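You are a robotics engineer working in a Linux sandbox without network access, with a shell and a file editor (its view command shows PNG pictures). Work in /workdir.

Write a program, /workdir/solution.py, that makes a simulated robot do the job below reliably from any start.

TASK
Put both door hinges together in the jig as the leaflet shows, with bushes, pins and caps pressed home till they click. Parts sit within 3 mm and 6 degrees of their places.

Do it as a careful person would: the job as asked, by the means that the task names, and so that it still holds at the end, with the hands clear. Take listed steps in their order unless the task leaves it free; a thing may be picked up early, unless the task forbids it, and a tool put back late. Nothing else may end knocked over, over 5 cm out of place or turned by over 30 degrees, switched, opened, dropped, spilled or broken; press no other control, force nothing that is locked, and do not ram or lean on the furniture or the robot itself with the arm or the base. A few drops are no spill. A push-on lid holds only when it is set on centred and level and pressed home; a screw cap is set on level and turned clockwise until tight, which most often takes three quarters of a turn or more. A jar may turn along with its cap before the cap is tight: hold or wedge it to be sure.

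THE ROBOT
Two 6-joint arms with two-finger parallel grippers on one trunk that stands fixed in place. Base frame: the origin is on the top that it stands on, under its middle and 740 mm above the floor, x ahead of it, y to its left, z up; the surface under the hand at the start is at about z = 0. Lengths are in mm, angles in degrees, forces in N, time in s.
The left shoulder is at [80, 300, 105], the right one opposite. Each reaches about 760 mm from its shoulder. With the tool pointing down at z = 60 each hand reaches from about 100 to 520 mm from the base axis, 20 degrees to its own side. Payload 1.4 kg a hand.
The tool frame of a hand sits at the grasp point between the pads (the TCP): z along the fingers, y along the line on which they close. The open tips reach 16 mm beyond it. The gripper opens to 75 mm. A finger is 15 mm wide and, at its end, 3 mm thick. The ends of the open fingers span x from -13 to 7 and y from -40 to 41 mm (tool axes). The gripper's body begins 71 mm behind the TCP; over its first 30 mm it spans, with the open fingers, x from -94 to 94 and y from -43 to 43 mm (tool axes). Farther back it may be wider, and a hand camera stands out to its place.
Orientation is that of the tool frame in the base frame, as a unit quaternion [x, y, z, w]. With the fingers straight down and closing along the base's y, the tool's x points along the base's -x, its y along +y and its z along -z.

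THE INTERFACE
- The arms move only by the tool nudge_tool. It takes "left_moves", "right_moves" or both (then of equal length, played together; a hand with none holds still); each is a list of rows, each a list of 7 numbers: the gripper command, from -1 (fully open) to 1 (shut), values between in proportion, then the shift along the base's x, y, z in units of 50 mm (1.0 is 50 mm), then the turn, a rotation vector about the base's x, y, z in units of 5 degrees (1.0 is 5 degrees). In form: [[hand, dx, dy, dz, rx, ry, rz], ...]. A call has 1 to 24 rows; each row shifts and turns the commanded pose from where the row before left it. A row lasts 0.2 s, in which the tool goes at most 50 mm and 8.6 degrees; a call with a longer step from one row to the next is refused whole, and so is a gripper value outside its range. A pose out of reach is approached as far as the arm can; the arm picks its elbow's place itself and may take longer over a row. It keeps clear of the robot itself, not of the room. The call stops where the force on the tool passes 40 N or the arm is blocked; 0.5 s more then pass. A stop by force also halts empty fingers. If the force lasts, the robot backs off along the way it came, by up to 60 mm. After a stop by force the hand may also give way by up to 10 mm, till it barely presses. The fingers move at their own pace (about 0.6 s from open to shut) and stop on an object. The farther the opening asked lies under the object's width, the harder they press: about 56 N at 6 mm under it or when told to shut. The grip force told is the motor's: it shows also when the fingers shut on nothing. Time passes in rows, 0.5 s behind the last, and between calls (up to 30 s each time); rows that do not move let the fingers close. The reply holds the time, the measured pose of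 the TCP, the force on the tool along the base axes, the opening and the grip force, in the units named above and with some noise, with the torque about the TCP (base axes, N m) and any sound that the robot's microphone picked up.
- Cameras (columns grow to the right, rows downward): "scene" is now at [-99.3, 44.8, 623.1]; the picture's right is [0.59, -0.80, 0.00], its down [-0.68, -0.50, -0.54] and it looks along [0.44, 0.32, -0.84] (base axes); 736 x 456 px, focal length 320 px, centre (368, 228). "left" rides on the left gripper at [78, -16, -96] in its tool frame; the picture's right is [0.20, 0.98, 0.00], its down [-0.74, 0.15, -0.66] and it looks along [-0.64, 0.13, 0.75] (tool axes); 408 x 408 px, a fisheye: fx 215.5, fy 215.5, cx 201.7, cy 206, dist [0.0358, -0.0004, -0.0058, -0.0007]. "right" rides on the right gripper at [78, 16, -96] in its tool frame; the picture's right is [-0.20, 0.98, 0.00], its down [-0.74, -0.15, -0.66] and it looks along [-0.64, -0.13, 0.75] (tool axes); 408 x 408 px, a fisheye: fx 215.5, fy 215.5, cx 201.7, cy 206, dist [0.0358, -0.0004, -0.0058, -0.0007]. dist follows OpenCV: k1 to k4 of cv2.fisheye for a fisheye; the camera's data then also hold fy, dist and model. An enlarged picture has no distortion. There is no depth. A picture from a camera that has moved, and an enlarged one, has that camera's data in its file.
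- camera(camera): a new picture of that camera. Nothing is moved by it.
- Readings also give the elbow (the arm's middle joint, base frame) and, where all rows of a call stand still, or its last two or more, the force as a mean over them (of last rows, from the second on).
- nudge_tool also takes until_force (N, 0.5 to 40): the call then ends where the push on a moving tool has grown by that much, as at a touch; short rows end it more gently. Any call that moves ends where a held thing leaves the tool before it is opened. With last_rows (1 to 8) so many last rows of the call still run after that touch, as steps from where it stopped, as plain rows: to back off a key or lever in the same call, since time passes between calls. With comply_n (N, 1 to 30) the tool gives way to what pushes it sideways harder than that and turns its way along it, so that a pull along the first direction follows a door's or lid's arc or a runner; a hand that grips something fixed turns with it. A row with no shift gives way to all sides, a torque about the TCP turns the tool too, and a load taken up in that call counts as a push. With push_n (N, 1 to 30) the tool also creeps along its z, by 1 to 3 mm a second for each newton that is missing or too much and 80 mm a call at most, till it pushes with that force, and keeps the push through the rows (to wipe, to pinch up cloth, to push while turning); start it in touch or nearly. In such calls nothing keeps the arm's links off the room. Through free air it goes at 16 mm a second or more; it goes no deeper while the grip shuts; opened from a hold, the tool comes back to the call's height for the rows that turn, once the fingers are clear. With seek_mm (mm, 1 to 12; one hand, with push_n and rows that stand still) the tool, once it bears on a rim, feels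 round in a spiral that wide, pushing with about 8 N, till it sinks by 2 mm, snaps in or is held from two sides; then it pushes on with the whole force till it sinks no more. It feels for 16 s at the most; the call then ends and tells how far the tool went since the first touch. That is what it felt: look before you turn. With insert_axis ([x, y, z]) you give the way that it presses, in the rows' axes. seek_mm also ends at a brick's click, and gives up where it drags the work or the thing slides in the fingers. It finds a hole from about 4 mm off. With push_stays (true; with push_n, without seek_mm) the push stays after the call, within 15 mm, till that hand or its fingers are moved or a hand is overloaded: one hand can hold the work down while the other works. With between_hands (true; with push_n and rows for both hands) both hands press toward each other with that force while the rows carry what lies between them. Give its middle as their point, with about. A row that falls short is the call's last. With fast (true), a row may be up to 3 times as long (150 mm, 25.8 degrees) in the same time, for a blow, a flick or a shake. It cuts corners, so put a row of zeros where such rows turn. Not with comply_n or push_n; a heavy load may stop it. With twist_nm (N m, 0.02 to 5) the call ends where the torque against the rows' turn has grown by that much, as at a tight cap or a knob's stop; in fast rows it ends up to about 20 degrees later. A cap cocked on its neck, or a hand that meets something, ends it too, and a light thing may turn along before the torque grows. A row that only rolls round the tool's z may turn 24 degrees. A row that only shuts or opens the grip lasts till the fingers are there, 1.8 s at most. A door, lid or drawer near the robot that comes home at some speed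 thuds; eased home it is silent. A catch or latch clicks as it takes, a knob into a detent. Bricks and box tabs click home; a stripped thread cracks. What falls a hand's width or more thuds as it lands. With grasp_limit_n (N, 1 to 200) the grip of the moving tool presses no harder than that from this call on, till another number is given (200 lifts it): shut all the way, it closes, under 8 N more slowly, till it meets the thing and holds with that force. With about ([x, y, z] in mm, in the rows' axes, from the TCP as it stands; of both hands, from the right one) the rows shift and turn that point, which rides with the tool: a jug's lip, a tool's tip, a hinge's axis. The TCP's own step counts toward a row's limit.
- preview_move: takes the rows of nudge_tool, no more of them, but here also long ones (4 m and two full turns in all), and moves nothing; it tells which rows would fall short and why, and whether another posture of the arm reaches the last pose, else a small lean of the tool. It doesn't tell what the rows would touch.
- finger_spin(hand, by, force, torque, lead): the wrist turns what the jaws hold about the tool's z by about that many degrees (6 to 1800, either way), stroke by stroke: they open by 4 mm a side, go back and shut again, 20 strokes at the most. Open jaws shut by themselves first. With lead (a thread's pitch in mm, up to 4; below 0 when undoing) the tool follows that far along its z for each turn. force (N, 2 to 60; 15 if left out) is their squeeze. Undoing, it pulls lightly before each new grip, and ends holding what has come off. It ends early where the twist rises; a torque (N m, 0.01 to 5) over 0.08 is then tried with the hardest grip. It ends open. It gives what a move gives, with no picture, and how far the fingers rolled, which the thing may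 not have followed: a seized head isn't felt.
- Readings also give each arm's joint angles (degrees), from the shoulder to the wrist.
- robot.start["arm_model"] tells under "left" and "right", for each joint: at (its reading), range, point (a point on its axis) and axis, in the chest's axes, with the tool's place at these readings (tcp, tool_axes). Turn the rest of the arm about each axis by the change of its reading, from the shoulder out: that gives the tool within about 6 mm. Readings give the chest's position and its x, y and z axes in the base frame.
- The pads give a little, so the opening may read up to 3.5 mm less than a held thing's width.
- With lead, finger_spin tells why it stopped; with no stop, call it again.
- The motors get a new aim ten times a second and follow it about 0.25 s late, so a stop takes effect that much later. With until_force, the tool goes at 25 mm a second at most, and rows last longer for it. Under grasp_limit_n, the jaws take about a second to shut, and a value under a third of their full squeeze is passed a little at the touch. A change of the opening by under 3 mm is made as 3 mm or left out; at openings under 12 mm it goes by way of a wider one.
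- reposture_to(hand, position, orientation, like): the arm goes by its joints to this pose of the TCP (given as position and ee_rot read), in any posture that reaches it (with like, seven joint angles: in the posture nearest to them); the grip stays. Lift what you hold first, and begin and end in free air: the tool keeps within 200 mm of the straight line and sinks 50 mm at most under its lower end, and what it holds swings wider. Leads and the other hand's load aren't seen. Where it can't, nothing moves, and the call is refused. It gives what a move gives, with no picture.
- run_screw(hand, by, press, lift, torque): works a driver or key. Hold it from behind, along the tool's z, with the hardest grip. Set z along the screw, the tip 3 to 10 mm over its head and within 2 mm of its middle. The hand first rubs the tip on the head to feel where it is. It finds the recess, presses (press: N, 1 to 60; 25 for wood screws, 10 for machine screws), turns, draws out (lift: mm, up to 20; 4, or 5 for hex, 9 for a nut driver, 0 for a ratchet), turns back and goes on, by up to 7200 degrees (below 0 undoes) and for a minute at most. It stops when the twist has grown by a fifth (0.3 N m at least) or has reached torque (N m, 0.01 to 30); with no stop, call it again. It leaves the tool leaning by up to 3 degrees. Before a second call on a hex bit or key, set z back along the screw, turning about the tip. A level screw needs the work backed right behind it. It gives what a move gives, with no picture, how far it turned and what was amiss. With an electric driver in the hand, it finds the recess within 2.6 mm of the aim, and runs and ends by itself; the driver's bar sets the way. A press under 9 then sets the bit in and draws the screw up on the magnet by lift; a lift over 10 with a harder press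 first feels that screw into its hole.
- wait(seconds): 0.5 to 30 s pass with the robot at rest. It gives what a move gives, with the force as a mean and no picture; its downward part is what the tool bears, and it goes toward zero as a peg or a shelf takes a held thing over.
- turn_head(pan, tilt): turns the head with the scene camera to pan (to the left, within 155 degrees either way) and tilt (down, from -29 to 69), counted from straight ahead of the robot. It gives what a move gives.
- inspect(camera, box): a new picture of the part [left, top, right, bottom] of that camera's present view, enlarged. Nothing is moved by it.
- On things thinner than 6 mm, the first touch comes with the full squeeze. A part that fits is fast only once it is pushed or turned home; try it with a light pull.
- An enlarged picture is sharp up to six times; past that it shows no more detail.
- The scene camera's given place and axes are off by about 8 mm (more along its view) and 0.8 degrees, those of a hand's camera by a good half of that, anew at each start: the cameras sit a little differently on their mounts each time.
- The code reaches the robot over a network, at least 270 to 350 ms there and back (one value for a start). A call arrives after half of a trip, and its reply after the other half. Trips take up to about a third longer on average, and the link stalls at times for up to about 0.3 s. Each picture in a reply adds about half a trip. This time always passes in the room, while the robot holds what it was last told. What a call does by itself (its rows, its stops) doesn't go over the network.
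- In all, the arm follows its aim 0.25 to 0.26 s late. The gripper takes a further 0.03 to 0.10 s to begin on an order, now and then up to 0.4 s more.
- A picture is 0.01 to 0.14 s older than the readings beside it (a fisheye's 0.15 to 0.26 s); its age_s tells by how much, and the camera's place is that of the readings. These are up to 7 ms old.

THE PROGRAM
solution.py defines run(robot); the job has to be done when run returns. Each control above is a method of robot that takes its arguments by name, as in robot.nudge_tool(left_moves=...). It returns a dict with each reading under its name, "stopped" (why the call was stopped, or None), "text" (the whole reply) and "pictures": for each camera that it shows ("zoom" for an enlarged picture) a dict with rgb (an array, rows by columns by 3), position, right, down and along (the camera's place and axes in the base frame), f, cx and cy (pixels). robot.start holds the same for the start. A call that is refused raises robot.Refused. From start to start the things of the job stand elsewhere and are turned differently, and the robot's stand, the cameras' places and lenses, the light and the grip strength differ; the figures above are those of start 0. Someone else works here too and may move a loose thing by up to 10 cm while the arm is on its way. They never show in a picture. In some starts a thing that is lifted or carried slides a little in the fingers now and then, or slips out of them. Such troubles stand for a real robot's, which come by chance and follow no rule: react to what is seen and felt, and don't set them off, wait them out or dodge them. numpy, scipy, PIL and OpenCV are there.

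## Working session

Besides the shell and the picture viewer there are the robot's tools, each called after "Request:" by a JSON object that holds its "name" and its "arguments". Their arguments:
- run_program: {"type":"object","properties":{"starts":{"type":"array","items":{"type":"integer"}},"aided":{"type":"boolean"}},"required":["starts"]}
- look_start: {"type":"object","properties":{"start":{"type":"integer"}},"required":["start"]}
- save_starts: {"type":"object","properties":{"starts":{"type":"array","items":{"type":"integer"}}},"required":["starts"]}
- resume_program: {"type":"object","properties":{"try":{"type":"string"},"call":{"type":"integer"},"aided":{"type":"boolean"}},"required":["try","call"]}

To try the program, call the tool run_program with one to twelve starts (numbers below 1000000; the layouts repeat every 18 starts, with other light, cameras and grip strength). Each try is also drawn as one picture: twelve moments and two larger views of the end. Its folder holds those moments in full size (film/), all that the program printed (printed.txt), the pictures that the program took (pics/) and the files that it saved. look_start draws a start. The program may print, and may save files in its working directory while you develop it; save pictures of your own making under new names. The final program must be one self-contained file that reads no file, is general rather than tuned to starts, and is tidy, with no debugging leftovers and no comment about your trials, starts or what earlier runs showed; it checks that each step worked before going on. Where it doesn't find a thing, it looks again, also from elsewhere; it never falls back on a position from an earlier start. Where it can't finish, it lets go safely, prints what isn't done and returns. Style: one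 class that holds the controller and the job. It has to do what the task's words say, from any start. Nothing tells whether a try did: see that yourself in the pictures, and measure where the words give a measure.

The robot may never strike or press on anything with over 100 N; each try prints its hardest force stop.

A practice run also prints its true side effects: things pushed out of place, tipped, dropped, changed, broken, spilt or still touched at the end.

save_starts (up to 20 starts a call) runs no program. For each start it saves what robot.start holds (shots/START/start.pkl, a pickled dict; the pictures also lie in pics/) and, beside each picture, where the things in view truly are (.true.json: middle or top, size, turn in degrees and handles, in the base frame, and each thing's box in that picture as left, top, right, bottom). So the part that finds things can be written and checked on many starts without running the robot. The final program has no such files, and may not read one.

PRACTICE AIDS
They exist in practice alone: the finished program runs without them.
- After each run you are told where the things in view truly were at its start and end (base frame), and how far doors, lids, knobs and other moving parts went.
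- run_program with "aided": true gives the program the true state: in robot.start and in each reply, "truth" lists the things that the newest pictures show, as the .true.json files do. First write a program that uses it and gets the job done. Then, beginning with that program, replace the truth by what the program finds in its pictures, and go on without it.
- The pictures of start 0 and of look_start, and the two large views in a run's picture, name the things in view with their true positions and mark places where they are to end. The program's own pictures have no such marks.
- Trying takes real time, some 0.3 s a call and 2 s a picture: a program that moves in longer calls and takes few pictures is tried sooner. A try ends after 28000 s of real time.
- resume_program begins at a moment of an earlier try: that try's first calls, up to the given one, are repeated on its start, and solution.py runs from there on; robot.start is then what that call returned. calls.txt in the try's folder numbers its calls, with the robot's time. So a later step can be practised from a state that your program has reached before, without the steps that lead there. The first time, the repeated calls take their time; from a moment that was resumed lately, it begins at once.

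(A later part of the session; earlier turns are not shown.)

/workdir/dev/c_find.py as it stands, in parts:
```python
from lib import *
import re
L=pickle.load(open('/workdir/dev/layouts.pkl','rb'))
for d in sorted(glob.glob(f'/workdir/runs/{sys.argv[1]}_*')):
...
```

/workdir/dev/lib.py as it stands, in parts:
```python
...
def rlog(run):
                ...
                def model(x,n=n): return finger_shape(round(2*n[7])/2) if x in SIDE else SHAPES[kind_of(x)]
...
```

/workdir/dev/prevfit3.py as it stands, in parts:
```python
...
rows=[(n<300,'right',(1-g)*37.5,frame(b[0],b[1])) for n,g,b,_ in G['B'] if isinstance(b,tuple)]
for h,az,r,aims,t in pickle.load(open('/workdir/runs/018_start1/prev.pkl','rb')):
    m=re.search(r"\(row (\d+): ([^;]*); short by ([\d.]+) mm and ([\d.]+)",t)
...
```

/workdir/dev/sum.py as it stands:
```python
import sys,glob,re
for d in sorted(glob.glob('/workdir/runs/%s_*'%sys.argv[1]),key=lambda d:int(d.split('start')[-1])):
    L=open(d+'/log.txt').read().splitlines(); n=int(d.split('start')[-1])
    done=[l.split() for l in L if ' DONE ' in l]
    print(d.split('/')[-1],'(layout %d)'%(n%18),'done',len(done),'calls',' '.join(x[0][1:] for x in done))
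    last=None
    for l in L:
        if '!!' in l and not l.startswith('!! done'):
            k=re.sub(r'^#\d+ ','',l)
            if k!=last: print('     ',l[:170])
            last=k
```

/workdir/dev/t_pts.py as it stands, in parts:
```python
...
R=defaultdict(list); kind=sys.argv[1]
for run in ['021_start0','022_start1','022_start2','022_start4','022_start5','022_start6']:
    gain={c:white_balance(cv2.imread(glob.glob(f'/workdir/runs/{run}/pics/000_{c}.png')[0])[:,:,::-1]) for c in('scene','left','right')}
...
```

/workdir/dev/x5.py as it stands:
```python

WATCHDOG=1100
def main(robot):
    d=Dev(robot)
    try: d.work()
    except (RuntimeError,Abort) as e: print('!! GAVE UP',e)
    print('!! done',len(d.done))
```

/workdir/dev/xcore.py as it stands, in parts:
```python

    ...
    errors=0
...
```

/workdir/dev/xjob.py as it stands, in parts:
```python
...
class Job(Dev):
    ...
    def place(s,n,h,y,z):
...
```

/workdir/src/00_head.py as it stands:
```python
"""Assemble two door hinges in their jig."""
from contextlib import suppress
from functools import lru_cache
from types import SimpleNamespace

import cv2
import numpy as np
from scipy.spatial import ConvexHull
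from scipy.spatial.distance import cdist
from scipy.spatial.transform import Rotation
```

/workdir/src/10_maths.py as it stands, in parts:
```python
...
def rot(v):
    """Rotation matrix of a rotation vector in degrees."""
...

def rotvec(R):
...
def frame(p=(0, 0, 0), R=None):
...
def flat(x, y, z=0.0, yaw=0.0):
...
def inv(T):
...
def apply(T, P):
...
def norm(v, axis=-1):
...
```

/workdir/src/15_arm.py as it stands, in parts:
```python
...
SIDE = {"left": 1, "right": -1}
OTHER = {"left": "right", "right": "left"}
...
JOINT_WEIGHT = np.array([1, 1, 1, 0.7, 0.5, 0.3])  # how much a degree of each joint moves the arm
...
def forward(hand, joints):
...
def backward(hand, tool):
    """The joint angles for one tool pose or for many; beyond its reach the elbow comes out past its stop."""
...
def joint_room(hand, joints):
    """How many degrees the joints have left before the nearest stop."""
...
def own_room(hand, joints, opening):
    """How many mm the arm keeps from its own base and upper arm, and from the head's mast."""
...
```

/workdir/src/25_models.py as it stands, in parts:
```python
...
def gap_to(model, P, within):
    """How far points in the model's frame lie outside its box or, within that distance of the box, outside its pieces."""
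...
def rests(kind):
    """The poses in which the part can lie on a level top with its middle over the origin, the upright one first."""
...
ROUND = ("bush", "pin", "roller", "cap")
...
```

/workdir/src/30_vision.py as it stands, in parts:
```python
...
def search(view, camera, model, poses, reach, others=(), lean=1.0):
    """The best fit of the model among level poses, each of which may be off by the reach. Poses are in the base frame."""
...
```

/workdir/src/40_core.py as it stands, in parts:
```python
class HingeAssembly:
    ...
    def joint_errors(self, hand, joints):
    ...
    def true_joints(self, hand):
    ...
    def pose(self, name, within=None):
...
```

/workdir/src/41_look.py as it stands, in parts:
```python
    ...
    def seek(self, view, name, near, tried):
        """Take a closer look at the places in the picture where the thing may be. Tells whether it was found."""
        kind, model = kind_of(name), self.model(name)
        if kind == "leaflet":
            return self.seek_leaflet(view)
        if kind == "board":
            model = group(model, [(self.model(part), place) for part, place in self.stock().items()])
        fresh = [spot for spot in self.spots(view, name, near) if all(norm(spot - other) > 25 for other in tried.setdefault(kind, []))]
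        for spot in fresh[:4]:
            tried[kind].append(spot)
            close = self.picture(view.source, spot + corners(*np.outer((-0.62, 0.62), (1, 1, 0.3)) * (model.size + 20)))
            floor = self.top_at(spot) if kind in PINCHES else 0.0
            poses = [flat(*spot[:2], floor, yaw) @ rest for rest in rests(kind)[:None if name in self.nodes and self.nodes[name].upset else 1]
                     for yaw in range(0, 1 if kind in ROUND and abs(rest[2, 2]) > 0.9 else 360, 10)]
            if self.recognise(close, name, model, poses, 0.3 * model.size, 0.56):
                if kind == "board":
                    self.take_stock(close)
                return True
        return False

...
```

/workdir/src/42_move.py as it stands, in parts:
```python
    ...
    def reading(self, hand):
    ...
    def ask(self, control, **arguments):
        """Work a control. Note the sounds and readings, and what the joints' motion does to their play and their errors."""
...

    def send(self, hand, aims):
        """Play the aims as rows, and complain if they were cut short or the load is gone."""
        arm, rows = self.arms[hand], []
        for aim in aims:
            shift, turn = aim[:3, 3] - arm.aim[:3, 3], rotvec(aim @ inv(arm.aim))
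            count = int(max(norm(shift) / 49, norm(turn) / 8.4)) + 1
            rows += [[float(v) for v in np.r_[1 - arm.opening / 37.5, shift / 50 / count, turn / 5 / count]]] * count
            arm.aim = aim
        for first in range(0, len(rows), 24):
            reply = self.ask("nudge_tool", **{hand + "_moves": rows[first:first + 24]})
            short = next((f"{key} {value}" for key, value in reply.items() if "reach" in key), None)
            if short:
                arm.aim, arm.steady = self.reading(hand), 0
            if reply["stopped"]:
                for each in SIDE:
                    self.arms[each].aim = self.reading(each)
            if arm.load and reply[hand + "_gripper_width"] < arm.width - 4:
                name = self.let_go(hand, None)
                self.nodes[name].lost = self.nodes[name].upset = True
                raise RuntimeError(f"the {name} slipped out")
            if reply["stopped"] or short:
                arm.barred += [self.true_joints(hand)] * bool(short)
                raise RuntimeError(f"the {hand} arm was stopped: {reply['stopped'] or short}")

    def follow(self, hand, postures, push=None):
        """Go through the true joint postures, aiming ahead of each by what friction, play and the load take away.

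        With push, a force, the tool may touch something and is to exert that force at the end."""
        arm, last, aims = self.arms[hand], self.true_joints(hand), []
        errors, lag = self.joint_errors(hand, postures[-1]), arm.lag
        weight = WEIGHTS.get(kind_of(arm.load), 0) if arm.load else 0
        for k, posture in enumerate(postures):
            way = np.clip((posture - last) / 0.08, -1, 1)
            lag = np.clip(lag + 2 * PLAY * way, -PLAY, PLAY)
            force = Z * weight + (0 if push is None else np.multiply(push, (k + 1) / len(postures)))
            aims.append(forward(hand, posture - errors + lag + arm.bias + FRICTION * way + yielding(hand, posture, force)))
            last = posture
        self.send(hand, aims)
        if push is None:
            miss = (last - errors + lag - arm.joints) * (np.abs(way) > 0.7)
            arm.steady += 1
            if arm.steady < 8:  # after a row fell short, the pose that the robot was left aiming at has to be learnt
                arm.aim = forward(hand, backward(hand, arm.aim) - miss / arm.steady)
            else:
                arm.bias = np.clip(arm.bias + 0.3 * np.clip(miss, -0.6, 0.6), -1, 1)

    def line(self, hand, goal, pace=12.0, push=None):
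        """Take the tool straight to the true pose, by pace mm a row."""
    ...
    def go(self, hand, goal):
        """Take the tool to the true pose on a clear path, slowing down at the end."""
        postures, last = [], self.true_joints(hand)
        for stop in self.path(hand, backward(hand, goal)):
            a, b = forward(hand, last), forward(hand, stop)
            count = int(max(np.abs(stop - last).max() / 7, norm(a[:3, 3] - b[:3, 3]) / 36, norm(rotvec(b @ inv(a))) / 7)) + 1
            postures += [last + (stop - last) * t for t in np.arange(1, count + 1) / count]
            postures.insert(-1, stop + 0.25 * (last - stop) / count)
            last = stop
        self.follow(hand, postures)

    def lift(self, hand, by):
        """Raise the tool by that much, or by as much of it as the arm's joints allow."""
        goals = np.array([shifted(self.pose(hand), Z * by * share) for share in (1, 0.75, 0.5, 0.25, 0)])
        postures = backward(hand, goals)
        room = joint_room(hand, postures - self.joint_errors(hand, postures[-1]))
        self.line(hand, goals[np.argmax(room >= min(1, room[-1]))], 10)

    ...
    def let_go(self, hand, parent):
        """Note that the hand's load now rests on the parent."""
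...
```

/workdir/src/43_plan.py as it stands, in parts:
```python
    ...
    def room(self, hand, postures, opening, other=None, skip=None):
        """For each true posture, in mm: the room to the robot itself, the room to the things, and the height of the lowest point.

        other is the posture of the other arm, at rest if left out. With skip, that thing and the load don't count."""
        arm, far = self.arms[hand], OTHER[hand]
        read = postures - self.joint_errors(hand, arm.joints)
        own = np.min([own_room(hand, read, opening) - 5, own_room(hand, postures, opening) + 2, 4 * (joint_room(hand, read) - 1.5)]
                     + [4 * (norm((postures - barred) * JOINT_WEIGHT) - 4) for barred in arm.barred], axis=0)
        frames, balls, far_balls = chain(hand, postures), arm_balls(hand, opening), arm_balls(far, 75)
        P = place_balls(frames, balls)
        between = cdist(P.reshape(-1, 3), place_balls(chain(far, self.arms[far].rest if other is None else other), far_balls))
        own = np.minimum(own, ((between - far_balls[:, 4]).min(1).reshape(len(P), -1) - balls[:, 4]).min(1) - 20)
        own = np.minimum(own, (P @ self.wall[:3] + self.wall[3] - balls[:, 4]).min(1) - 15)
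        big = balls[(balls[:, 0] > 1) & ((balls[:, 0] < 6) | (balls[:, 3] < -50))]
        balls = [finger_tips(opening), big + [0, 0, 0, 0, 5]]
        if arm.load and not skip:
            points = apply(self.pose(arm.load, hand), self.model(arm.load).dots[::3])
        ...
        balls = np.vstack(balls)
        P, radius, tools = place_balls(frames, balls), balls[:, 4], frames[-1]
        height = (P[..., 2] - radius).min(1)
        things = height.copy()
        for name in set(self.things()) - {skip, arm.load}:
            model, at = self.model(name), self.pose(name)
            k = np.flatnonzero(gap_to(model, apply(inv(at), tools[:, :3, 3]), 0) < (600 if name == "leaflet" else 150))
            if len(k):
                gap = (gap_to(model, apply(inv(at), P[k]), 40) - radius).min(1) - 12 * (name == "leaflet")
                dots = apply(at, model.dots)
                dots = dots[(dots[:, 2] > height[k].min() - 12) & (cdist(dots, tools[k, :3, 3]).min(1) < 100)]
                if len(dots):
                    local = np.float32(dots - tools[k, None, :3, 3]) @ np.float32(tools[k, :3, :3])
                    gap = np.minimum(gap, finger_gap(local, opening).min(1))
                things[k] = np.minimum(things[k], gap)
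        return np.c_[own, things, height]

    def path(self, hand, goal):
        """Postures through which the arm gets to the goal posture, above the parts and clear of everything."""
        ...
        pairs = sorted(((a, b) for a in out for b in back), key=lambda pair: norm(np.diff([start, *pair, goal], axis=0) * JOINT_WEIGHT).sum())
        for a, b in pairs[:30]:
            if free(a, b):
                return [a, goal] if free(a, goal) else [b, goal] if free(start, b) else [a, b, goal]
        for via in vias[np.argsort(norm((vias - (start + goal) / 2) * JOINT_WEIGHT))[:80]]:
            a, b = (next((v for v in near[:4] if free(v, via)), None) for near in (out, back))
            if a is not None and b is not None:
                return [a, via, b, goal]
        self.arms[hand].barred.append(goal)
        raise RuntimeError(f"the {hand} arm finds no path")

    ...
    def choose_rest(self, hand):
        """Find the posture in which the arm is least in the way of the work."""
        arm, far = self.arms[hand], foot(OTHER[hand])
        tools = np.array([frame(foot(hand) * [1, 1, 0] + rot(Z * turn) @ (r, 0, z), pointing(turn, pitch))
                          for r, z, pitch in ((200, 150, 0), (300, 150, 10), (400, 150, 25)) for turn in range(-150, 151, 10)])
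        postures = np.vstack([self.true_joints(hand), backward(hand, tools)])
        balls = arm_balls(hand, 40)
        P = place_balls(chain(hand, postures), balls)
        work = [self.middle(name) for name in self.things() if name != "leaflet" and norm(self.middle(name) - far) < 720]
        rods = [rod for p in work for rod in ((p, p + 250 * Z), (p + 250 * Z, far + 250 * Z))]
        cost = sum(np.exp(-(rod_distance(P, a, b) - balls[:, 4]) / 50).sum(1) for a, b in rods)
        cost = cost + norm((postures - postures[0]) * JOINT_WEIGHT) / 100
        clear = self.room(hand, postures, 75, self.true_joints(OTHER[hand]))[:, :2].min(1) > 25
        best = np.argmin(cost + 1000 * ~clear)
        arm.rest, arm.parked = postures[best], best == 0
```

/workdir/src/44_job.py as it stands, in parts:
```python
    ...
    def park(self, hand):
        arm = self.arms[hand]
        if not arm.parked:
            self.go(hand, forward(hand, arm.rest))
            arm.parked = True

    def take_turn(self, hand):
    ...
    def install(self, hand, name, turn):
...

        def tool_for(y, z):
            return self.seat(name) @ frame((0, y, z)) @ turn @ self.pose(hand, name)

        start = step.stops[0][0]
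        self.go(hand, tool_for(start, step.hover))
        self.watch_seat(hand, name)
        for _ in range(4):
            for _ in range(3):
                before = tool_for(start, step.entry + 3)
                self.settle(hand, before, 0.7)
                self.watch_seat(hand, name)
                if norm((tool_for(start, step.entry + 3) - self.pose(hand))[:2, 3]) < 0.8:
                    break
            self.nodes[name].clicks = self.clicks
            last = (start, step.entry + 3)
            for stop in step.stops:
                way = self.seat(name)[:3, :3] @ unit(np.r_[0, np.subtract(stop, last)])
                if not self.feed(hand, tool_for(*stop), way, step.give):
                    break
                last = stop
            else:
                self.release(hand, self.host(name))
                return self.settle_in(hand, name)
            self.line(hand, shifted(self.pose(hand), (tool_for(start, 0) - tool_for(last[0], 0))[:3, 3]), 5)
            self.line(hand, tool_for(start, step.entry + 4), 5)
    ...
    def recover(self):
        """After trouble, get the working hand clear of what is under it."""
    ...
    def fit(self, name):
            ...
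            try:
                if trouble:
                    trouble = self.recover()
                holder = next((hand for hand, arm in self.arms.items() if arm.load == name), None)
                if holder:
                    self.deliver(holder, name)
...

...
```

```bash
cd /workdir; python3 - <<'E'
p='src/43_plan.py'; s=open(p).read()
s=s.replace('''        own = np.min([own_room(hand, read, opening) - 5, own_room(hand, postures, opening) + 2, 4 * (joint_room(hand, read) - 1.5)]
                     + [4 * (norm((postures - barred) * JOINT_WEIGHT) - 4) for barred in arm.barred], axis=0)
''','''        own = np.minimum(own_room(hand, read, opening) - 5, own_room(hand, postures, opening) + 2)
        own -= np.max([less * np.exp(-(norm((postures - barred) * JOINT_WEIGHT) / wide) ** 2) for barred, less, wide in arm.barred] + [0 * own], axis=0)
        own = np.minimum(own, 4 * (joint_room(hand, read) - 1.5))
''')
s=s.replace("gap_to(model, apply(inv(at), P[k]), 40)","gap_to(model, apply(inv(at), P[k]), 75 if name == \"leaflet\" else 45)")
s=s.replace("self.arms[hand].barred.append(goal)","self.arms[hand].barred.append((goal, 400, 3))")
s=s.replace('''        clear = self.room(hand, postures, 75, self.true_joints(OTHER[hand]))[:, :2].min(1) > 25
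        best = np.argmin(cost + 1000 * ~clear)
        arm.rest, arm.parked = postures[best], best == 0
''','''        cost[1:] += 1000 * (self.room(hand, postures[1:], 75, self.true_joints(OTHER[hand]))[:, :2].min(1) < 20)
        arm.rest, arm.parked = postures[0], True
        for _ in range(4):
            best = cost.argmin()
            if best == 0:
                return
            with suppress(RuntimeError):
                self.path(hand, postures[best])
                arm.rest, arm.parked = postures[best], False
                return
            cost[np.abs(postures[:, 0] - postures[0, 0]) >= abs(postures[best, 0] - postures[0, 0])] += 1000 * (
                np.sign(postures[:, 0] - postures[0, 0]) == np.sign(postures[best, 0] - postures[0, 0]))[np.abs(postures[:, 0] - postures[0, 0]) >= abs(postures[best, 0] - postures[0, 0])]
''')
s=s.replace('''            cost[np.abs(postures[:, 0] - postures[0, 0]) >= abs(postures[best, 0] - postures[0, 0])] += 1000 * (
                np.sign(postures[:, 0] - postures[0, 0]) == np.sign(postures[best, 0] - postures[0, 0]))[np.abs(postures[:, 0] - postures[0, 0]) >= abs(postures[best, 0] - postures[0, 0])]
''','''            cost[1:] += 1000 * (np.abs(postures[1:, 0] - postures[best, 0]) < 35)
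''')
open(p,'w').write(s)

p='src/42_move.py'; s=open(p).read()
old=s[s.index("    def send("):s.index("    def follow(")]
new='''    def send(self, hand, aims, check=False):
        """Play the aims as rows, with check after a preview, and complain if they fall short or the load is gone."""
        arm, rows, poses = self.arms[hand], [], [self.arms[hand].aim]
        for aim in aims:
            last = poses[-1]
            shift, turn = aim[:3, 3] - last[:3, 3], rotvec(aim @ inv(last))
            count = int(max(norm(shift) / 49, norm(turn) / 8.4)) + 1
            rows += [[float(v) for v in np.r_[1 - arm.opening / 37.5, shift / 50 / count, turn / 5 / count]]] * count
            poses += [frame(last[:3, 3] + shift * t, rot(turn * t) @ last[:3, :3]) for t in np.arange(1, count + 1) / count]
        for first in range(0, len(rows), 24):
            moves, ends = {hand + "_moves": rows[first:first + 24]}, poses[first + 1:first + 25]
            if check and self.falls_short(hand, self.ask("preview_move", **moves), ends):
                raise RuntimeError(f"the {hand} arm would meet the robot")
            reply = self.ask("nudge_tool", **moves)
            arm.aim, short = ends[-1], self.falls_short(hand, reply, ends)
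            if short:
                arm.aim, arm.steady = self.reading(hand), 0
            if reply["stopped"]:
                for each in SIDE:
                    self.arms[each].aim = self.reading(each)
            if arm.load and reply[hand + "_gripper_width"] < arm.width - 4:
                name = self.let_go(hand, None)
                self.nodes[name].lost = self.nodes[name].upset = True
                raise RuntimeError(f"the {name} slipped out")
            if reply["stopped"] or short:
                raise RuntimeError(f"the {hand} arm was stopped: {reply['stopped'] or 'out of reach'}")

    def falls_short(self, hand, reply, aims):
        """Whether the reply tells of a row that falls short. If so, postures like that one are given less room from now on."""
        told = re.search(r"\\(row (\\d+):[^()]*short by", reply["text"])
        if told:
            arm, joints = self.arms[hand], backward(hand, aims[min(int(told[1]), len(aims)) - 1])
            posture = joints + self.joint_errors(hand, joints)
            known = sum(norm((posture - barred) * JOINT_WEIGHT) < 12 for barred, _, _ in arm.barred)
            arm.barred.append((posture, max(own_room(hand, joints, arm.opening), 0) + 4 + 4 * known, 14))
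        return bool(told)

'''
s=s.replace(old,new)
s=s.replace("def follow(self, hand, postures, push=None):","def follow(self, hand, postures, push=None, check=False):").replace("        self.send(hand, aims)\n","        self.send(hand, aims, check)\n")
s=s.replace("            last = stop\n        self.follow(hand, postures)","            last = stop\n        self.follow(hand, postures, check=True)")
s=s.replace('''        postures = backward(hand, goals)
        room = joint_room(hand, postures - self.joint_errors(hand, postures[-1]))
        self.line(hand, goals[np.argmax(room >= min(1, room[-1]))], 10)''','''        room = self.room(hand, backward(hand, goals), self.arms[hand].opening, self.true_joints(OTHER[hand]))[:, 0]
        self.line(hand, goals[np.argmax(room >= min(-2, room[-1] - 2))], 10)''')
open(p,'w').write(s)

p='src/00_head.py'; s=open(p).read(); s=s.replace("from contextlib","import re\nfrom contextlib"); open(p,'w').write(s)

p='src/41_look.py'; s=open(p).read()
s=s.replace('''            poses = [flat(*spot[:2], floor, yaw) @ rest for rest in rests(kind)[:None if name in self.nodes and self.nodes[name].upset else 1]
                     for yaw in range(0, 1 if kind in ROUND and abs(rest[2, 2]) > 0.9 else 360, 10)]
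''','''            nearby = norm(spot - self.pose(view.camera)[:3, 3]) < 1.5 * model.size
            places = [spot] + [spot + rot(Z * turn) @ X * 0.17 * model.size for turn in range(0, 360 * nearby, 60)]
            poses = [flat(*place[:2], floor, yaw) @ rest for rest in rests(kind)[:None if name in self.nodes and self.nodes[name].upset else 1]
                     for yaw in range(0, 1 if kind in ROUND and abs(rest[2, 2]) > 0.9 else 360, 10) for place in places]
''')
open(p,'w').write(s)

p='src/44_job.py'; s=open(p).read()
s=s.replace('''                if trouble:
                    trouble = self.recover()
''','''                if trouble:
                    trouble = None
                    self.recover()
''')
s=s.replace('''        if not arm.parked:
            self.go(hand, forward(hand, arm.rest))
            arm.parked = True
''','''        for _ in range(3):
            if not arm.parked:
                try:
                    self.go(hand, forward(hand, arm.rest))
                    arm.parked = True
                except RuntimeError:
                    self.choose_rest(hand)
        if not arm.parked:
            raise RuntimeError(f"the {hand} arm doesn't get out of the way")
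''')
open(p,'w').write(s)
E
./mkx.sh x5.py; cd dev; python3 - <<'E'
from lib import *
import re
for run in ('018_start1','022_start6','013_start1'):
    d,log,_=rlog(run); seen=set()
    for n,k,r in log:
        if any('reach' in x or 'short' in x for x in r):
            m=re.search(r"\(row (\d+):[^()]*short by", r["text"]); key=(n,bool(m),re.sub(r'[\d.]+','',m[0]) if m else 0)
            if key not in seen: seen.add(key); print(key,list(r)[:3], '' if m else r['text'][-300:])
E
```

```text
ok 0.688896894454956
('preview_move', True, "(row : the arm would meet the robot's body; short by") ['stopped', 'text', 'left hand would fall short'] 
('preview_move', False, 0) ['stopped', 'text', 'every row is in reach'] every row is in reach
('nudge_tool', True, "(row : the arm would meet the robot's body; short by") ['stopped', 'text', 'clock'] 
('nudge_tool', True, "(row : the arm would meet the robot's body; short by") ['stopped', 'text', 'clock'] 
('nudge_tool', False, 0) ['stopped', 'text', 'clock'] ip_force: 0.0
right_joint angles: [0.0, 8.6, 0.0, 94.0, 77.2, 90.2, 0.1]
right_elbow: [119.0, -300.1, 366.0]
left joints allow a turn about the tool's z of: [120.0, -120.0]
chest position: [-0.0, 0.1, 104.8]
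chest axes: [[1.0, 0.0, 0.0], [0.0, 1.0, 0.0], [0.0, 0.0, 1.0]]
head pan, tilt: [-9.1, 67.3]
```

Request:
{"name": "run_program", "arguments": {"starts": [2,3,4,6,7,8,9,10]}}

```text
start 2: the program ran to its end; ended at 574 s after 425 calls; force stops 0; side effects: none; picture: runs/023_start2/film.png
truly, at the start (base frame, mm): body leaf middle [148.0, 76.0, 22.0], turned 85.0 degrees; forked door leaf middle [396.0, 112.0, 33.0], turned 108.0 degrees; stop roller middle [164.0, 547.0, 28.0], turned -125.0 degrees; body leaf middle [170.0, -59.0, 22.0], turned 73.0 degrees; forked door leaf middle [348.0, 30.0, 33.0], turned 90.0 degrees; stop roller middle [98.0, 593.0, 28.0], turned -125.0 degrees; hinge bush middle [193.0, 588.0, 36.0], turned -125.0 degrees; hinge pin middle [221.0, 629.0, 32.0], turned -125.0 degrees; roller cap middle [135.0, 506.0, 29.0], turned -125.0 degrees; hinge bush middle [127.0, 634.0, 36.0], turned -125.0 degrees; hinge pin middle [156.0, 675.0, 32.0], turned -125.0 degrees; roller cap middle [70.0, 552.0, 29.0], turned -125.0 degrees; hinge parts board middle [145.0, 591.0, 15.0], turned 55.0 degrees
truly, at the end (base frame, mm): body leaf middle [190.0, 360.0, 40.0], turned 90.0 degrees; forked door leaf middle [228.0, 360.0, 45.0], turned 90.0 degrees; stop roller middle [238.0, 360.0, 62.0], turned 137.0 degrees; body leaf middle [190.0, 240.0, 40.0], turned 90.0 degrees; forked door leaf middle [228.0, 240.0, 45.0], turned 90.0 degrees; stop roller middle [238.0, 240.0, 62.0], turned 171.0 degrees; hinge pin middle [210.0, 240.0, 40.0], turned 169.0 degrees; roller cap middle [238.0, 240.0, 75.0], turned 130.0 degrees; hinge pin middle [210.0, 360.0, 40.0], turned 149.0 degrees; roller cap middle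 [238.0, 360.0, 75.0], turned -158.0 degrees; work gloves middle [-149.0, 762.0, 13.0], turned 82.0 degrees; hinge parts board middle [148.0, 591.0, 15.0], turned 55.0 degrees; leaflet middle [-133.0, 357.0, 133.0], turned 82.0 degrees; scrap tray middle [180.0, -730.0, 15.0], turned 87.0 degrees
!! done 12
real 469 s, cpu 56 s, 426 calls

start 3: the program ran to its end; ended at 266 s after 174 calls; force stops 0; side effects: none; picture: runs/023_start3/film.png
truly, at the start (base frame, mm): body leaf middle [130.0, 27.0, 22.0], turned -47.0 degrees; forked door leaf middle [-114.0, -151.0, 33.0], turned -73.0 degrees; stop roller middle [289.0, -498.0, 28.0], turned 145.0 degrees; body leaf middle [44.0, 134.0, 22.0], turned -87.0 degrees; forked door leaf middle [-181.0, -50.0, 33.0], turned -23.0 degrees; stop roller middle [335.0, -432.0, 28.0], turned 145.0 degrees; hinge bush middle [330.0, -527.0, 36.0], turned 145.0 degrees; hinge pin middle [372.0, -555.0, 32.0], turned 145.0 degrees; roller cap middle [248.0, -470.0, 29.0], turned 145.0 degrees; hinge bush middle [376.0, -461.0, 36.0], turned 145.0 degrees; hinge pin middle [417.0, -489.0, 32.0], turned 145.0 degrees; roller cap middle [294.0, -404.0, 29.0], turned 145.0 degrees; hinge parts board middle [333.0, -479.0, 15.0], turned -35.0 degrees; leaflet middle [341.0, 90.0, 133.0], turned -37.0 degrees
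truly, at the end (base frame, mm): body leaf middle [141.0, -128.0, 40.0], turned -45.0 degrees; forked door leaf middle [-114.0, -151.0, 33.0], turned -73.0 degrees; stop roller middle [289.0, -498.0, 28.0], turned 145.0 degrees; body leaf middle [226.0, -212.0, 40.0], turned -45.0 degrees; forked door leaf middle [-181.0, -50.0, 33.0], turned -23.0 degrees; stop roller middle [335.0, -432.0, 28.0], turned 145.0 degrees; hinge bush middle [212.0, -226.0, 36.0], turned 175.0 degrees; hinge pin middle [372.0, -555.0, 32.0], turned 145.0 degrees; roller cap middle [248.0, -470.0, 29.0], turned 145.0 degrees; hinge bush middle [128.0, -141.0, 36.0], turned -141.0 degrees; hinge pin middle [417.0, -489.0, 32.0], turned 145.0 degrees; roller cap middle [294.0, -404.0, 29.0], turned 145.0 degrees; leaflet middle [341.0, 90.0, 133.0], turned -37.0 degrees; hinge parts board middle [333.0, -479.0, 15.0], turned -35.0 degrees
!! GAVE UP !! ('fork 0', RuntimeError('the right arm finds no path'))
!! done 4
real 225 s, cpu 39 s, 175 calls

start 4: the program ran to its end; ended at 789 s after 546 calls; force stops 0; side effects: none; picture: runs/023_start4/film.png
truly, at the start (base frame, mm): body leaf middle [302.0, -5.0, 22.0], turned -63.0 degrees; forked door leaf middle [104.0, 77.0, 33.0], turned -81.0 degrees; stop roller middle [147.0, -484.0, 28.0], turned 121.0 degrees; body leaf middle [299.0, 133.0, 22.0], turned -130.0 degrees; forked door leaf middle [147.0, 194.0, 33.0], turned -63.0 degrees; stop roller middle [216.0, -443.0, 28.0], turned 121.0 degrees; hinge bush middle [173.0, -527.0, 36.0], turned 121.0 degrees; hinge pin middle [199.0, -570.0, 32.0], turned 121.0 degrees; roller cap middle [122.0, -441.0, 29.0], turned 121.0 degrees; hinge bush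 middle [242.0, -486.0, 36.0], turned 121.0 degrees; hinge pin middle [267.0, -529.0, 32.0], turned 121.0 degrees; leaflet middle [532.0, -132.0, 133.0], turned -99.0 degrees; hinge parts board middle [194.0, -485.0, 15.0], turned -59.0 degrees; work gloves middle [549.0, -612.0, 13.0], turned -98.0 degrees
truly, at the end (base frame, mm): body leaf middle [210.0, -210.0, 40.0], turned -90.0 degrees; forked door leaf middle [172.0, -90.0, 45.0], turned -90.0 degrees; stop roller middle [162.0, -90.0, 62.0], turned -109.0 degrees; body leaf middle [210.0, -90.0, 40.0], turned -90.0 degrees; forked door leaf middle [172.0, -210.0, 45.0], turned -90.0 degrees; stop roller middle [162.0, -210.0, 62.0], turned -159.0 degrees; hinge pin middle [190.0, -90.0, 40.0], turned -149.0 degrees; roller cap middle [162.0, -90.0, 75.0], turned -72.0 degrees; hinge pin middle [190.0, -210.0, 40.0], turned -179.0 degrees; roller cap middle [162.0, -210.0, 75.0], turned -140.0 degrees; hinge parts board middle [196.0, -485.0, 15.0], turned -59.0 degrees; work gloves middle [549.0, -612.0, 13.0], turned -98.0 degrees
!! done 12
real 581 s, cpu 55 s, 547 calls

start 6: the program ran to its end; ended at 319 s after 208 calls; force stops 0; side effects: none; picture: runs/023_start6/film.png
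truly, at the start (base frame, mm): body leaf middle [185.0, 45.0, 22.0], turned -61.0 degrees; forked door leaf middle [78.0, -74.0, 33.0], turned -53.0 degrees; stop roller middle [335.0, -469.0, 28.0], turned 108.0 degrees; body leaf middle [35.0, 133.0, 22.0], turned -17.0 degrees; forked door leaf middle [-84.0, -122.0, 33.0], turned -75.0 degrees; stop roller middle [411.0, -445.0, 28.0], turned 108.0 degrees; hinge bush middle [350.0, -517.0, 36.0], turned 108.0 degrees; hinge pin middle [365.0, -564.0, 32.0], turned 108.0 degrees; roller cap middle [320.0, -421.0, 29.0], turned 108.0 degrees; hinge bush middle [426.0, -492.0, 36.0], turned 108.0 degrees; hinge pin middle [441.0, -540.0, 32.0], turned 108.0 degrees; roller cap middle [396.0, -397.0, 29.0], turned 108.0 degrees; hinge parts board middle [380.0, -481.0, 15.0], turned -72.0 degrees; leaflet middle [523.0, -7.0, 133.0], turned -39.0 degrees
truly, at the end (base frame, mm): body leaf middle [212.0, -127.0, 40.0], turned -45.0 degrees; forked door leaf middle [184.0, -156.0, 45.0], turned -45.0 degrees; stop roller middle [335.0, -469.0, 28.0], turned 108.0 degrees; body leaf middle [297.0, -213.0, 40.0], turned -45.0 degrees; forked door leaf middle [34.0, -169.0, 21.0], turned 178.0 degrees; stop roller middle [411.0, -445.0, 28.0], turned 108.0 degrees; hinge bush middle [283.0, -226.0, 36.0], turned 172.0 degrees; hinge pin middle [365.0, -564.0, 32.0], turned 108.0 degrees; roller cap middle [320.0, -421.0, 29.0], turned 108.0 degrees; hinge pin middle [441.0, -540.0, 32.0], turned 108.0 degrees; roller cap middle [396.0, -397.0, 29.0], turned 108.0 degrees; leaflet middle [523.0, -7.0, 133.0], turned -39.0 degrees
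!! GAVE UP !! ('fork 1', RuntimeError('no way to take the fork 1 to its seat'))
!! done 5
real 294 s, cpu 60 s, 209 calls

start 7: the program ran to its end; ended at 574 s after 406 calls; force stops 0; side effects: none; picture: runs/023_start7/film.png
truly, at the start (base frame, mm): body leaf middle [139.0, 60.0, 22.0], turned 77.0 degrees; forked door leaf middle [315.0, 62.0, 33.0], turned 58.0 degrees; stop roller middle [186.0, 610.0, 28.0], turned -57.0 degrees; body leaf middle [196.0, -79.0, 22.0], turned 55.0 degrees; forked door leaf middle [297.0, -38.0, 33.0], turned 73.0 degrees; stop roller middle [119.0, 566.0, 28.0], turned -57.0 degrees; hinge bush middle [159.0, 652.0, 36.0], turned -57.0 degrees; hinge pin middle [132.0, 694.0, 32.0], turned -57.0 degrees; roller cap middle [213.0, 567.0, 29.0], turned -57.0 degrees; hinge bush middle [92.0, 608.0, 36.0], turned -57.0 degrees; hinge pin middle [65.0, 651.0, 32.0], turned -57.0 degrees; roller cap middle [146.0, 524.0, 29.0], turned -57.0 degrees; hinge parts board middle [139.0, 609.0, 15.0], turned 123.0 degrees
truly, at the end (base frame, mm): body leaf middle [191.0, 240.0, 40.0], turned 90.0 degrees; forked door leaf middle [228.0, 240.0, 45.0], turned 90.0 degrees; stop roller middle [238.0, 360.0, 62.0], turned -80.0 degrees; body leaf middle [190.0, 360.0, 40.0], turned 90.0 degrees; forked door leaf middle [228.0, 360.0, 45.0], turned 90.0 degrees; stop roller middle [238.0, 240.0, 62.0], turned -130.0 degrees; hinge pin middle [210.0, 240.0, 40.0], turned -130.0 degrees; roller cap middle [238.0, 360.0, 75.0], turned -90.0 degrees; hinge pin middle [210.0, 360.0, 40.0], turned -110.0 degrees; roller cap middle [238.0, 240.0, 75.0], turned -138.0 degrees; hinge parts board middle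 [140.0, 609.0, 15.0], turned 123.0 degrees; leaflet middle [-145.0, 291.0, 133.0], turned 87.0 degrees; scrap tray middle [180.0, -730.0, 15.0], turned 87.0 degrees
!! done 12
real 452 s, cpu 48 s, 407 calls

start 8: the program ran to its end; ended at 668 s after 490 calls; force stops 0; side effects: none; picture: runs/023_start8/film.png
truly, at the start (base frame, mm): body leaf middle [275.0, 7.0, 22.0], turned -96.0 degrees; forked door leaf middle [155.0, -16.0, 33.0], turned -91.0 degrees; stop roller middle [122.0, -463.0, 28.0], turned 77.0 degrees; body leaf middle [251.0, 95.0, 22.0], turned -77.0 degrees; forked door leaf middle [105.0, 102.0, 33.0], turned -110.0 degrees; stop roller middle [200.0, -481.0, 28.0], turned 77.0 degrees; hinge bush middle [111.0, -512.0, 36.0], turned 77.0 degrees; hinge pin middle [100.0, -560.0, 32.0], turned 77.0 degrees; roller cap middle [133.0, -414.0, 29.0], turned 77.0 degrees; hinge bush middle [189.0, -529.0, 36.0], turned 77.0 degrees; hinge pin middle [178.0, -578.0, 32.0], turned 77.0 degrees; roller cap middle [211.0, -432.0, 29.0], turned 77.0 degrees; leaflet middle [486.0, -148.0, 133.0], turned -83.0 degrees; hinge parts board middle [155.0, -496.0, 15.0], turned -103.0 degrees; work gloves middle [499.0, -662.0, 13.0], turned -98.0 degrees
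truly, at the end (base frame, mm): body leaf middle [160.0, -260.0, 40.0], turned -90.0 degrees; forked door leaf middle [155.0, -16.0, 33.0], turned -91.0 degrees; stop roller middle [122.0, -463.0, 28.0], turned 77.0 degrees; body leaf middle [160.0, -140.0, 40.0], turned -90.0 degrees; forked door leaf middle [105.0, 102.0, 33.0], turned -110.0 degrees; stop roller middle [200.0, -481.0, 28.0], turned 77.0 degrees; hinge bush middle [140.0, -140.0, 36.0], turned -151.0 degrees; hinge pin middle [100.0, -560.0, 32.0], turned 77.0 degrees; roller cap middle [133.0, -414.0, 29.0], turned 77.0 degrees; hinge bush middle [140.0, -260.0, 37.0], turned -75.0 degrees; hinge pin middle [178.0, -578.0, 32.0], turned 77.0 degrees; roller cap middle [211.0, -432.0, 29.0], turned 77.0 degrees; hinge parts board middle [155.0, -496.0, 15.0], turned -103.0 degrees; leaflet middle [486.0, -148.0, 133.0], turned -83.0 degrees
!! GAVE UP the bush 1 isn't in its place (None)
!! done 3
real 460 s, cpu 39 s, 491 calls

start 9: the program ran to its end; ended at 494 s after 293 calls; force stops 0; side effects: dh body1 is still touched; picture: runs/023_start9/film.png
truly, at the start (base frame, mm): body leaf middle [81.0, 80.0, 22.0], turned 92.0 degrees; forked door leaf middle [366.0, 108.0, 33.0], turned 95.0 degrees; stop roller middle [301.0, 545.0, 28.0], turned -105.0 degrees; body leaf middle [199.0, 45.0, 22.0], turned 60.0 degrees; forked door leaf middle [344.0, 17.0, 33.0], turned 100.0 degrees; stop roller middle [224.0, 566.0, 28.0], turned -105.0 degrees; hinge bush middle [314.0, 594.0, 36.0], turned -105.0 degrees; hinge pin middle [327.0, 642.0, 32.0], turned -105.0 degrees; roller cap middle [289.0, 497.0, 29.0], turned -105.0 degrees; hinge bush middle [237.0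, 614.0, 36.0], turned -105.0 degrees; hinge pin middle [250.0, 662.0, 32.0], turned -105.0 degrees; roller cap middle [211.0, 517.0, 29.0], turned -105.0 degrees; hinge parts board middle [269.0, 580.0, 15.0], turned 75.0 degrees
truly, at the end (base frame, mm): body leaf middle [81.0, 80.0, 22.0], turned 92.0 degrees; forked door leaf middle [366.0, 108.0, 33.0], turned 95.0 degrees; stop roller middle [301.0, 545.0, 28.0], turned -105.0 degrees; body leaf middle [190.0, 241.0, 58.0], turned 90.0 degrees; forked door leaf middle [344.0, 17.0, 33.0], turned 100.0 degrees; stop roller middle [224.0, 566.0, 28.0], turned -105.0 degrees; hinge bush middle [314.0, 594.0, 36.0], turned -105.0 degrees; hinge pin middle [327.0, 642.0, 32.0], turned -105.0 degrees; roller cap middle [289.0, 497.0, 29.0], turned -105.0 degrees; roller cap middle [211.0, 517.0, 29.0], turned -105.0 degrees; leaflet middle [-137.0, 275.0, 133.0], turned 93.0 degrees; hinge parts board middle [269.0, 580.0, 15.0], turned 75.0 degrees
!! GAVE UP !! ('body 0', RuntimeError("the body 0 doesn't go in"))
!! done 0
real 359 s, cpu 28 s, 294 calls

start 10: the program ran to its end; ended at 310 s after 202 calls; force stops 0; side effects: dh door0 is still touched; picture: runs/023_start10/film.png
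truly, at the start (base frame, mm): body leaf middle [114.0, 33.0, 22.0], turned -6.0 degrees; forked door leaf middle [-84.0, -102.0, 33.0], turned -20.0 degrees; stop roller middle [316.0, -465.0, 28.0], turned 160.0 degrees; body leaf middle [70.0, 140.0, 22.0], turned -48.0 degrees; forked door leaf middle [-146.0, 10.0, 33.0], turned -67.0 degrees; stop roller middle [343.0, -390.0, 28.0], turned 160.0 degrees; hinge bush middle [363.0, -482.0, 36.0], turned 160.0 degrees; hinge pin middle [410.0, -499.0, 32.0], turned 160.0 degrees; roller cap middle [269.0, -448.0, 29.0], turned 160.0 degrees; hinge bush middle [390.0, -407.0, 36.0], turned 160.0 degrees; hinge pin middle [437.0, -424.0, 32.0], turned 160.0 degrees; roller cap middle [296.0, -373.0, 29.0], turned 160.0 degrees; hinge parts board middle [353.0, -436.0, 15.0], turned -20.0 degrees; leaflet middle [420.0, 4.0, 133.0], turned -47.0 degrees
truly, at the end (base frame, mm): body leaf middle [226.0, -212.0, 40.0], turned -45.0 degrees; forked door leaf middle [85.0, -152.0, 65.0], turned -45.0 degrees; body leaf middle [141.0, -127.0, 40.0], turned -45.0 degrees; forked door leaf middle [-146.0, 10.0, 33.0], turned -67.0 degrees; hinge bush middle [212.0, -226.0, 36.0], turned -75.0 degrees; hinge pin middle [410.0, -499.0, 32.0], turned 160.0 degrees; hinge bush middle [127.0, -141.0, 36.0], turned -146.0 degrees; hinge pin middle [437.0, -424.0, 32.0], turned 160.0 degrees; leaflet middle [420.0, 4.0, 133.0], turned -47.0 degrees; hinge parts board middle [353.0, -436.0, 15.0], turned -20.0 degrees
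!! GAVE UP !! ('fork 0', RuntimeError('the right arm was stopped: out of reach'))
!! done 4
real 266 s, cpu 40 s, 203 calls
```

```bash
cd /workdir; python3 dev/sum.py 023
```

```text
023_start2 (layout 2) done 12 calls 64 90 124 180 205 234 270 307 332 355 387 422
      #208 !! fork 1 the fork 1 isn't where it was
023_start3 (layout 3) done 4 calls 57 87 124 170
      #170 !! fork 0 the right arm finds no path
      !! GAVE UP !! ('fork 0', RuntimeError('the right arm finds no path'))
023_start4 (layout 4) done 12 calls 51 96 231 270 302 345 384 418 445 468 509 543
      #155 !! bush 0 the bush 0 doesn't go in
      #327 !! fork 1 the right arm was stopped: out of reach
023_start6 (layout 6) done 5 calls 65 88 123 159 184
      #185 !! fork 1 the right arm would meet the robot
      #200 !! fork 1 the fork 1 slipped out
      #206 !! fork 1 no way to take the fork 1 to its seat
      !! GAVE UP !! ('fork 1', RuntimeError('no way to take the fork 1 to its seat'))
023_start7 (layout 7) done 12 calls 55 88 120 155 189 216 251 293 314 335 368 403
023_start8 (layout 8) done 3 calls 61 86 125
      !! GAVE UP the bush 1 isn't in its place (None)
023_start9 (layout 9) done 0 calls 
      #98 !! body 0 the body 0 doesn't go in
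      !! GAVE UP !! ('body 0', RuntimeError("the body 0 doesn't go in"))
023_start10 (layout 10) done 4 calls 73 100 139 176
      #37 !! body 0 the right arm was stopped: out of reach
      #44 !! body 0 the left arm finds no path
      #177 !! fork 0 the right arm would meet the robot
      #199 !! unseen fork 0 [True]
      #200 !! fork 0 the right arm was stopped: out of reach
      !! GAVE UP !! ('fork 0', RuntimeError('the right arm was stopped: out of reach'))
```

```bash
cd /workdir; ls; wc -l src/* dev/*.py; cat mkx.sh
```

```text
base.py
dev
kin.py
mkx.sh
mont.py
pics
runs
shots
solution.py
src
src_old
start0
util.py
view
    11 src/00_head.py
    67 src/10_maths.py
   125 src/15_arm.py
    90 src/20_shapes.py
   177 src/25_models.py
   220 src/30_vision.py
   118 src/40_core.py
   217 src/41_look.py
   128 src/42_move.py
   172 src/43_plan.py
   302 src/44_job.py
     9 dev/a_aim.py
    30 dev/a_fric.py
    23 dev/a_fric2.py
    18 dev/a_k.py
    30 dev/a_kin.py
    15 dev/a_self.py
    11 dev/c_find.py
    30 dev/layouts.py
    75 dev/lib.py
    12 dev/m_body.py
    27 dev/m_fing.py
    15 dev/m_fork.py
    19 dev/m_jig.py
    21 dev/m_jig2.py
    26 dev/m_leaf.py
    18 dev/m_small.py
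   131 dev/meas.py
    11 dev/mount.py
    26 dev/prev.py
    32 dev/prevfit.py
    37 dev/prevfit2.py
    13 dev/prevfit3.py
    38 dev/rec.py
    33 dev/replay.py
    12 dev/show.py
    27 dev/simplan.py
    11 dev/sum.py
    14 dev/t.py
    25 dev/t_find.py
    16 dev/t_found.py
    15 dev/t_pts.py
    17 dev/why.py
    28 dev/x1.py
    56 dev/x2.py
    35 dev/x3.py
     9 dev/x4.py
     7 dev/x5.py
    24 dev/x_cal.py
    26 dev/xbase.py
    14 dev/xcore.py
    65 dev/xjob.py
  2728 total
#!/bin/bash
# ./mkx.sh xN.py : dev build;  ./mkx.sh : final build
cd /workdir; (for f in src/[0-3]*.py; do cat $f; echo; echo; done; for f in src/4*.py; do cat $f; echo; done) > solution.py
if [ -n "$1" ]; then cat dev/xcore.py dev/$1 dev/rec.py >> solution.py; fi
python3 -c "
import time;t=time.time();exec(open('solution.py').read());print('ok',time.time()-t)"
```

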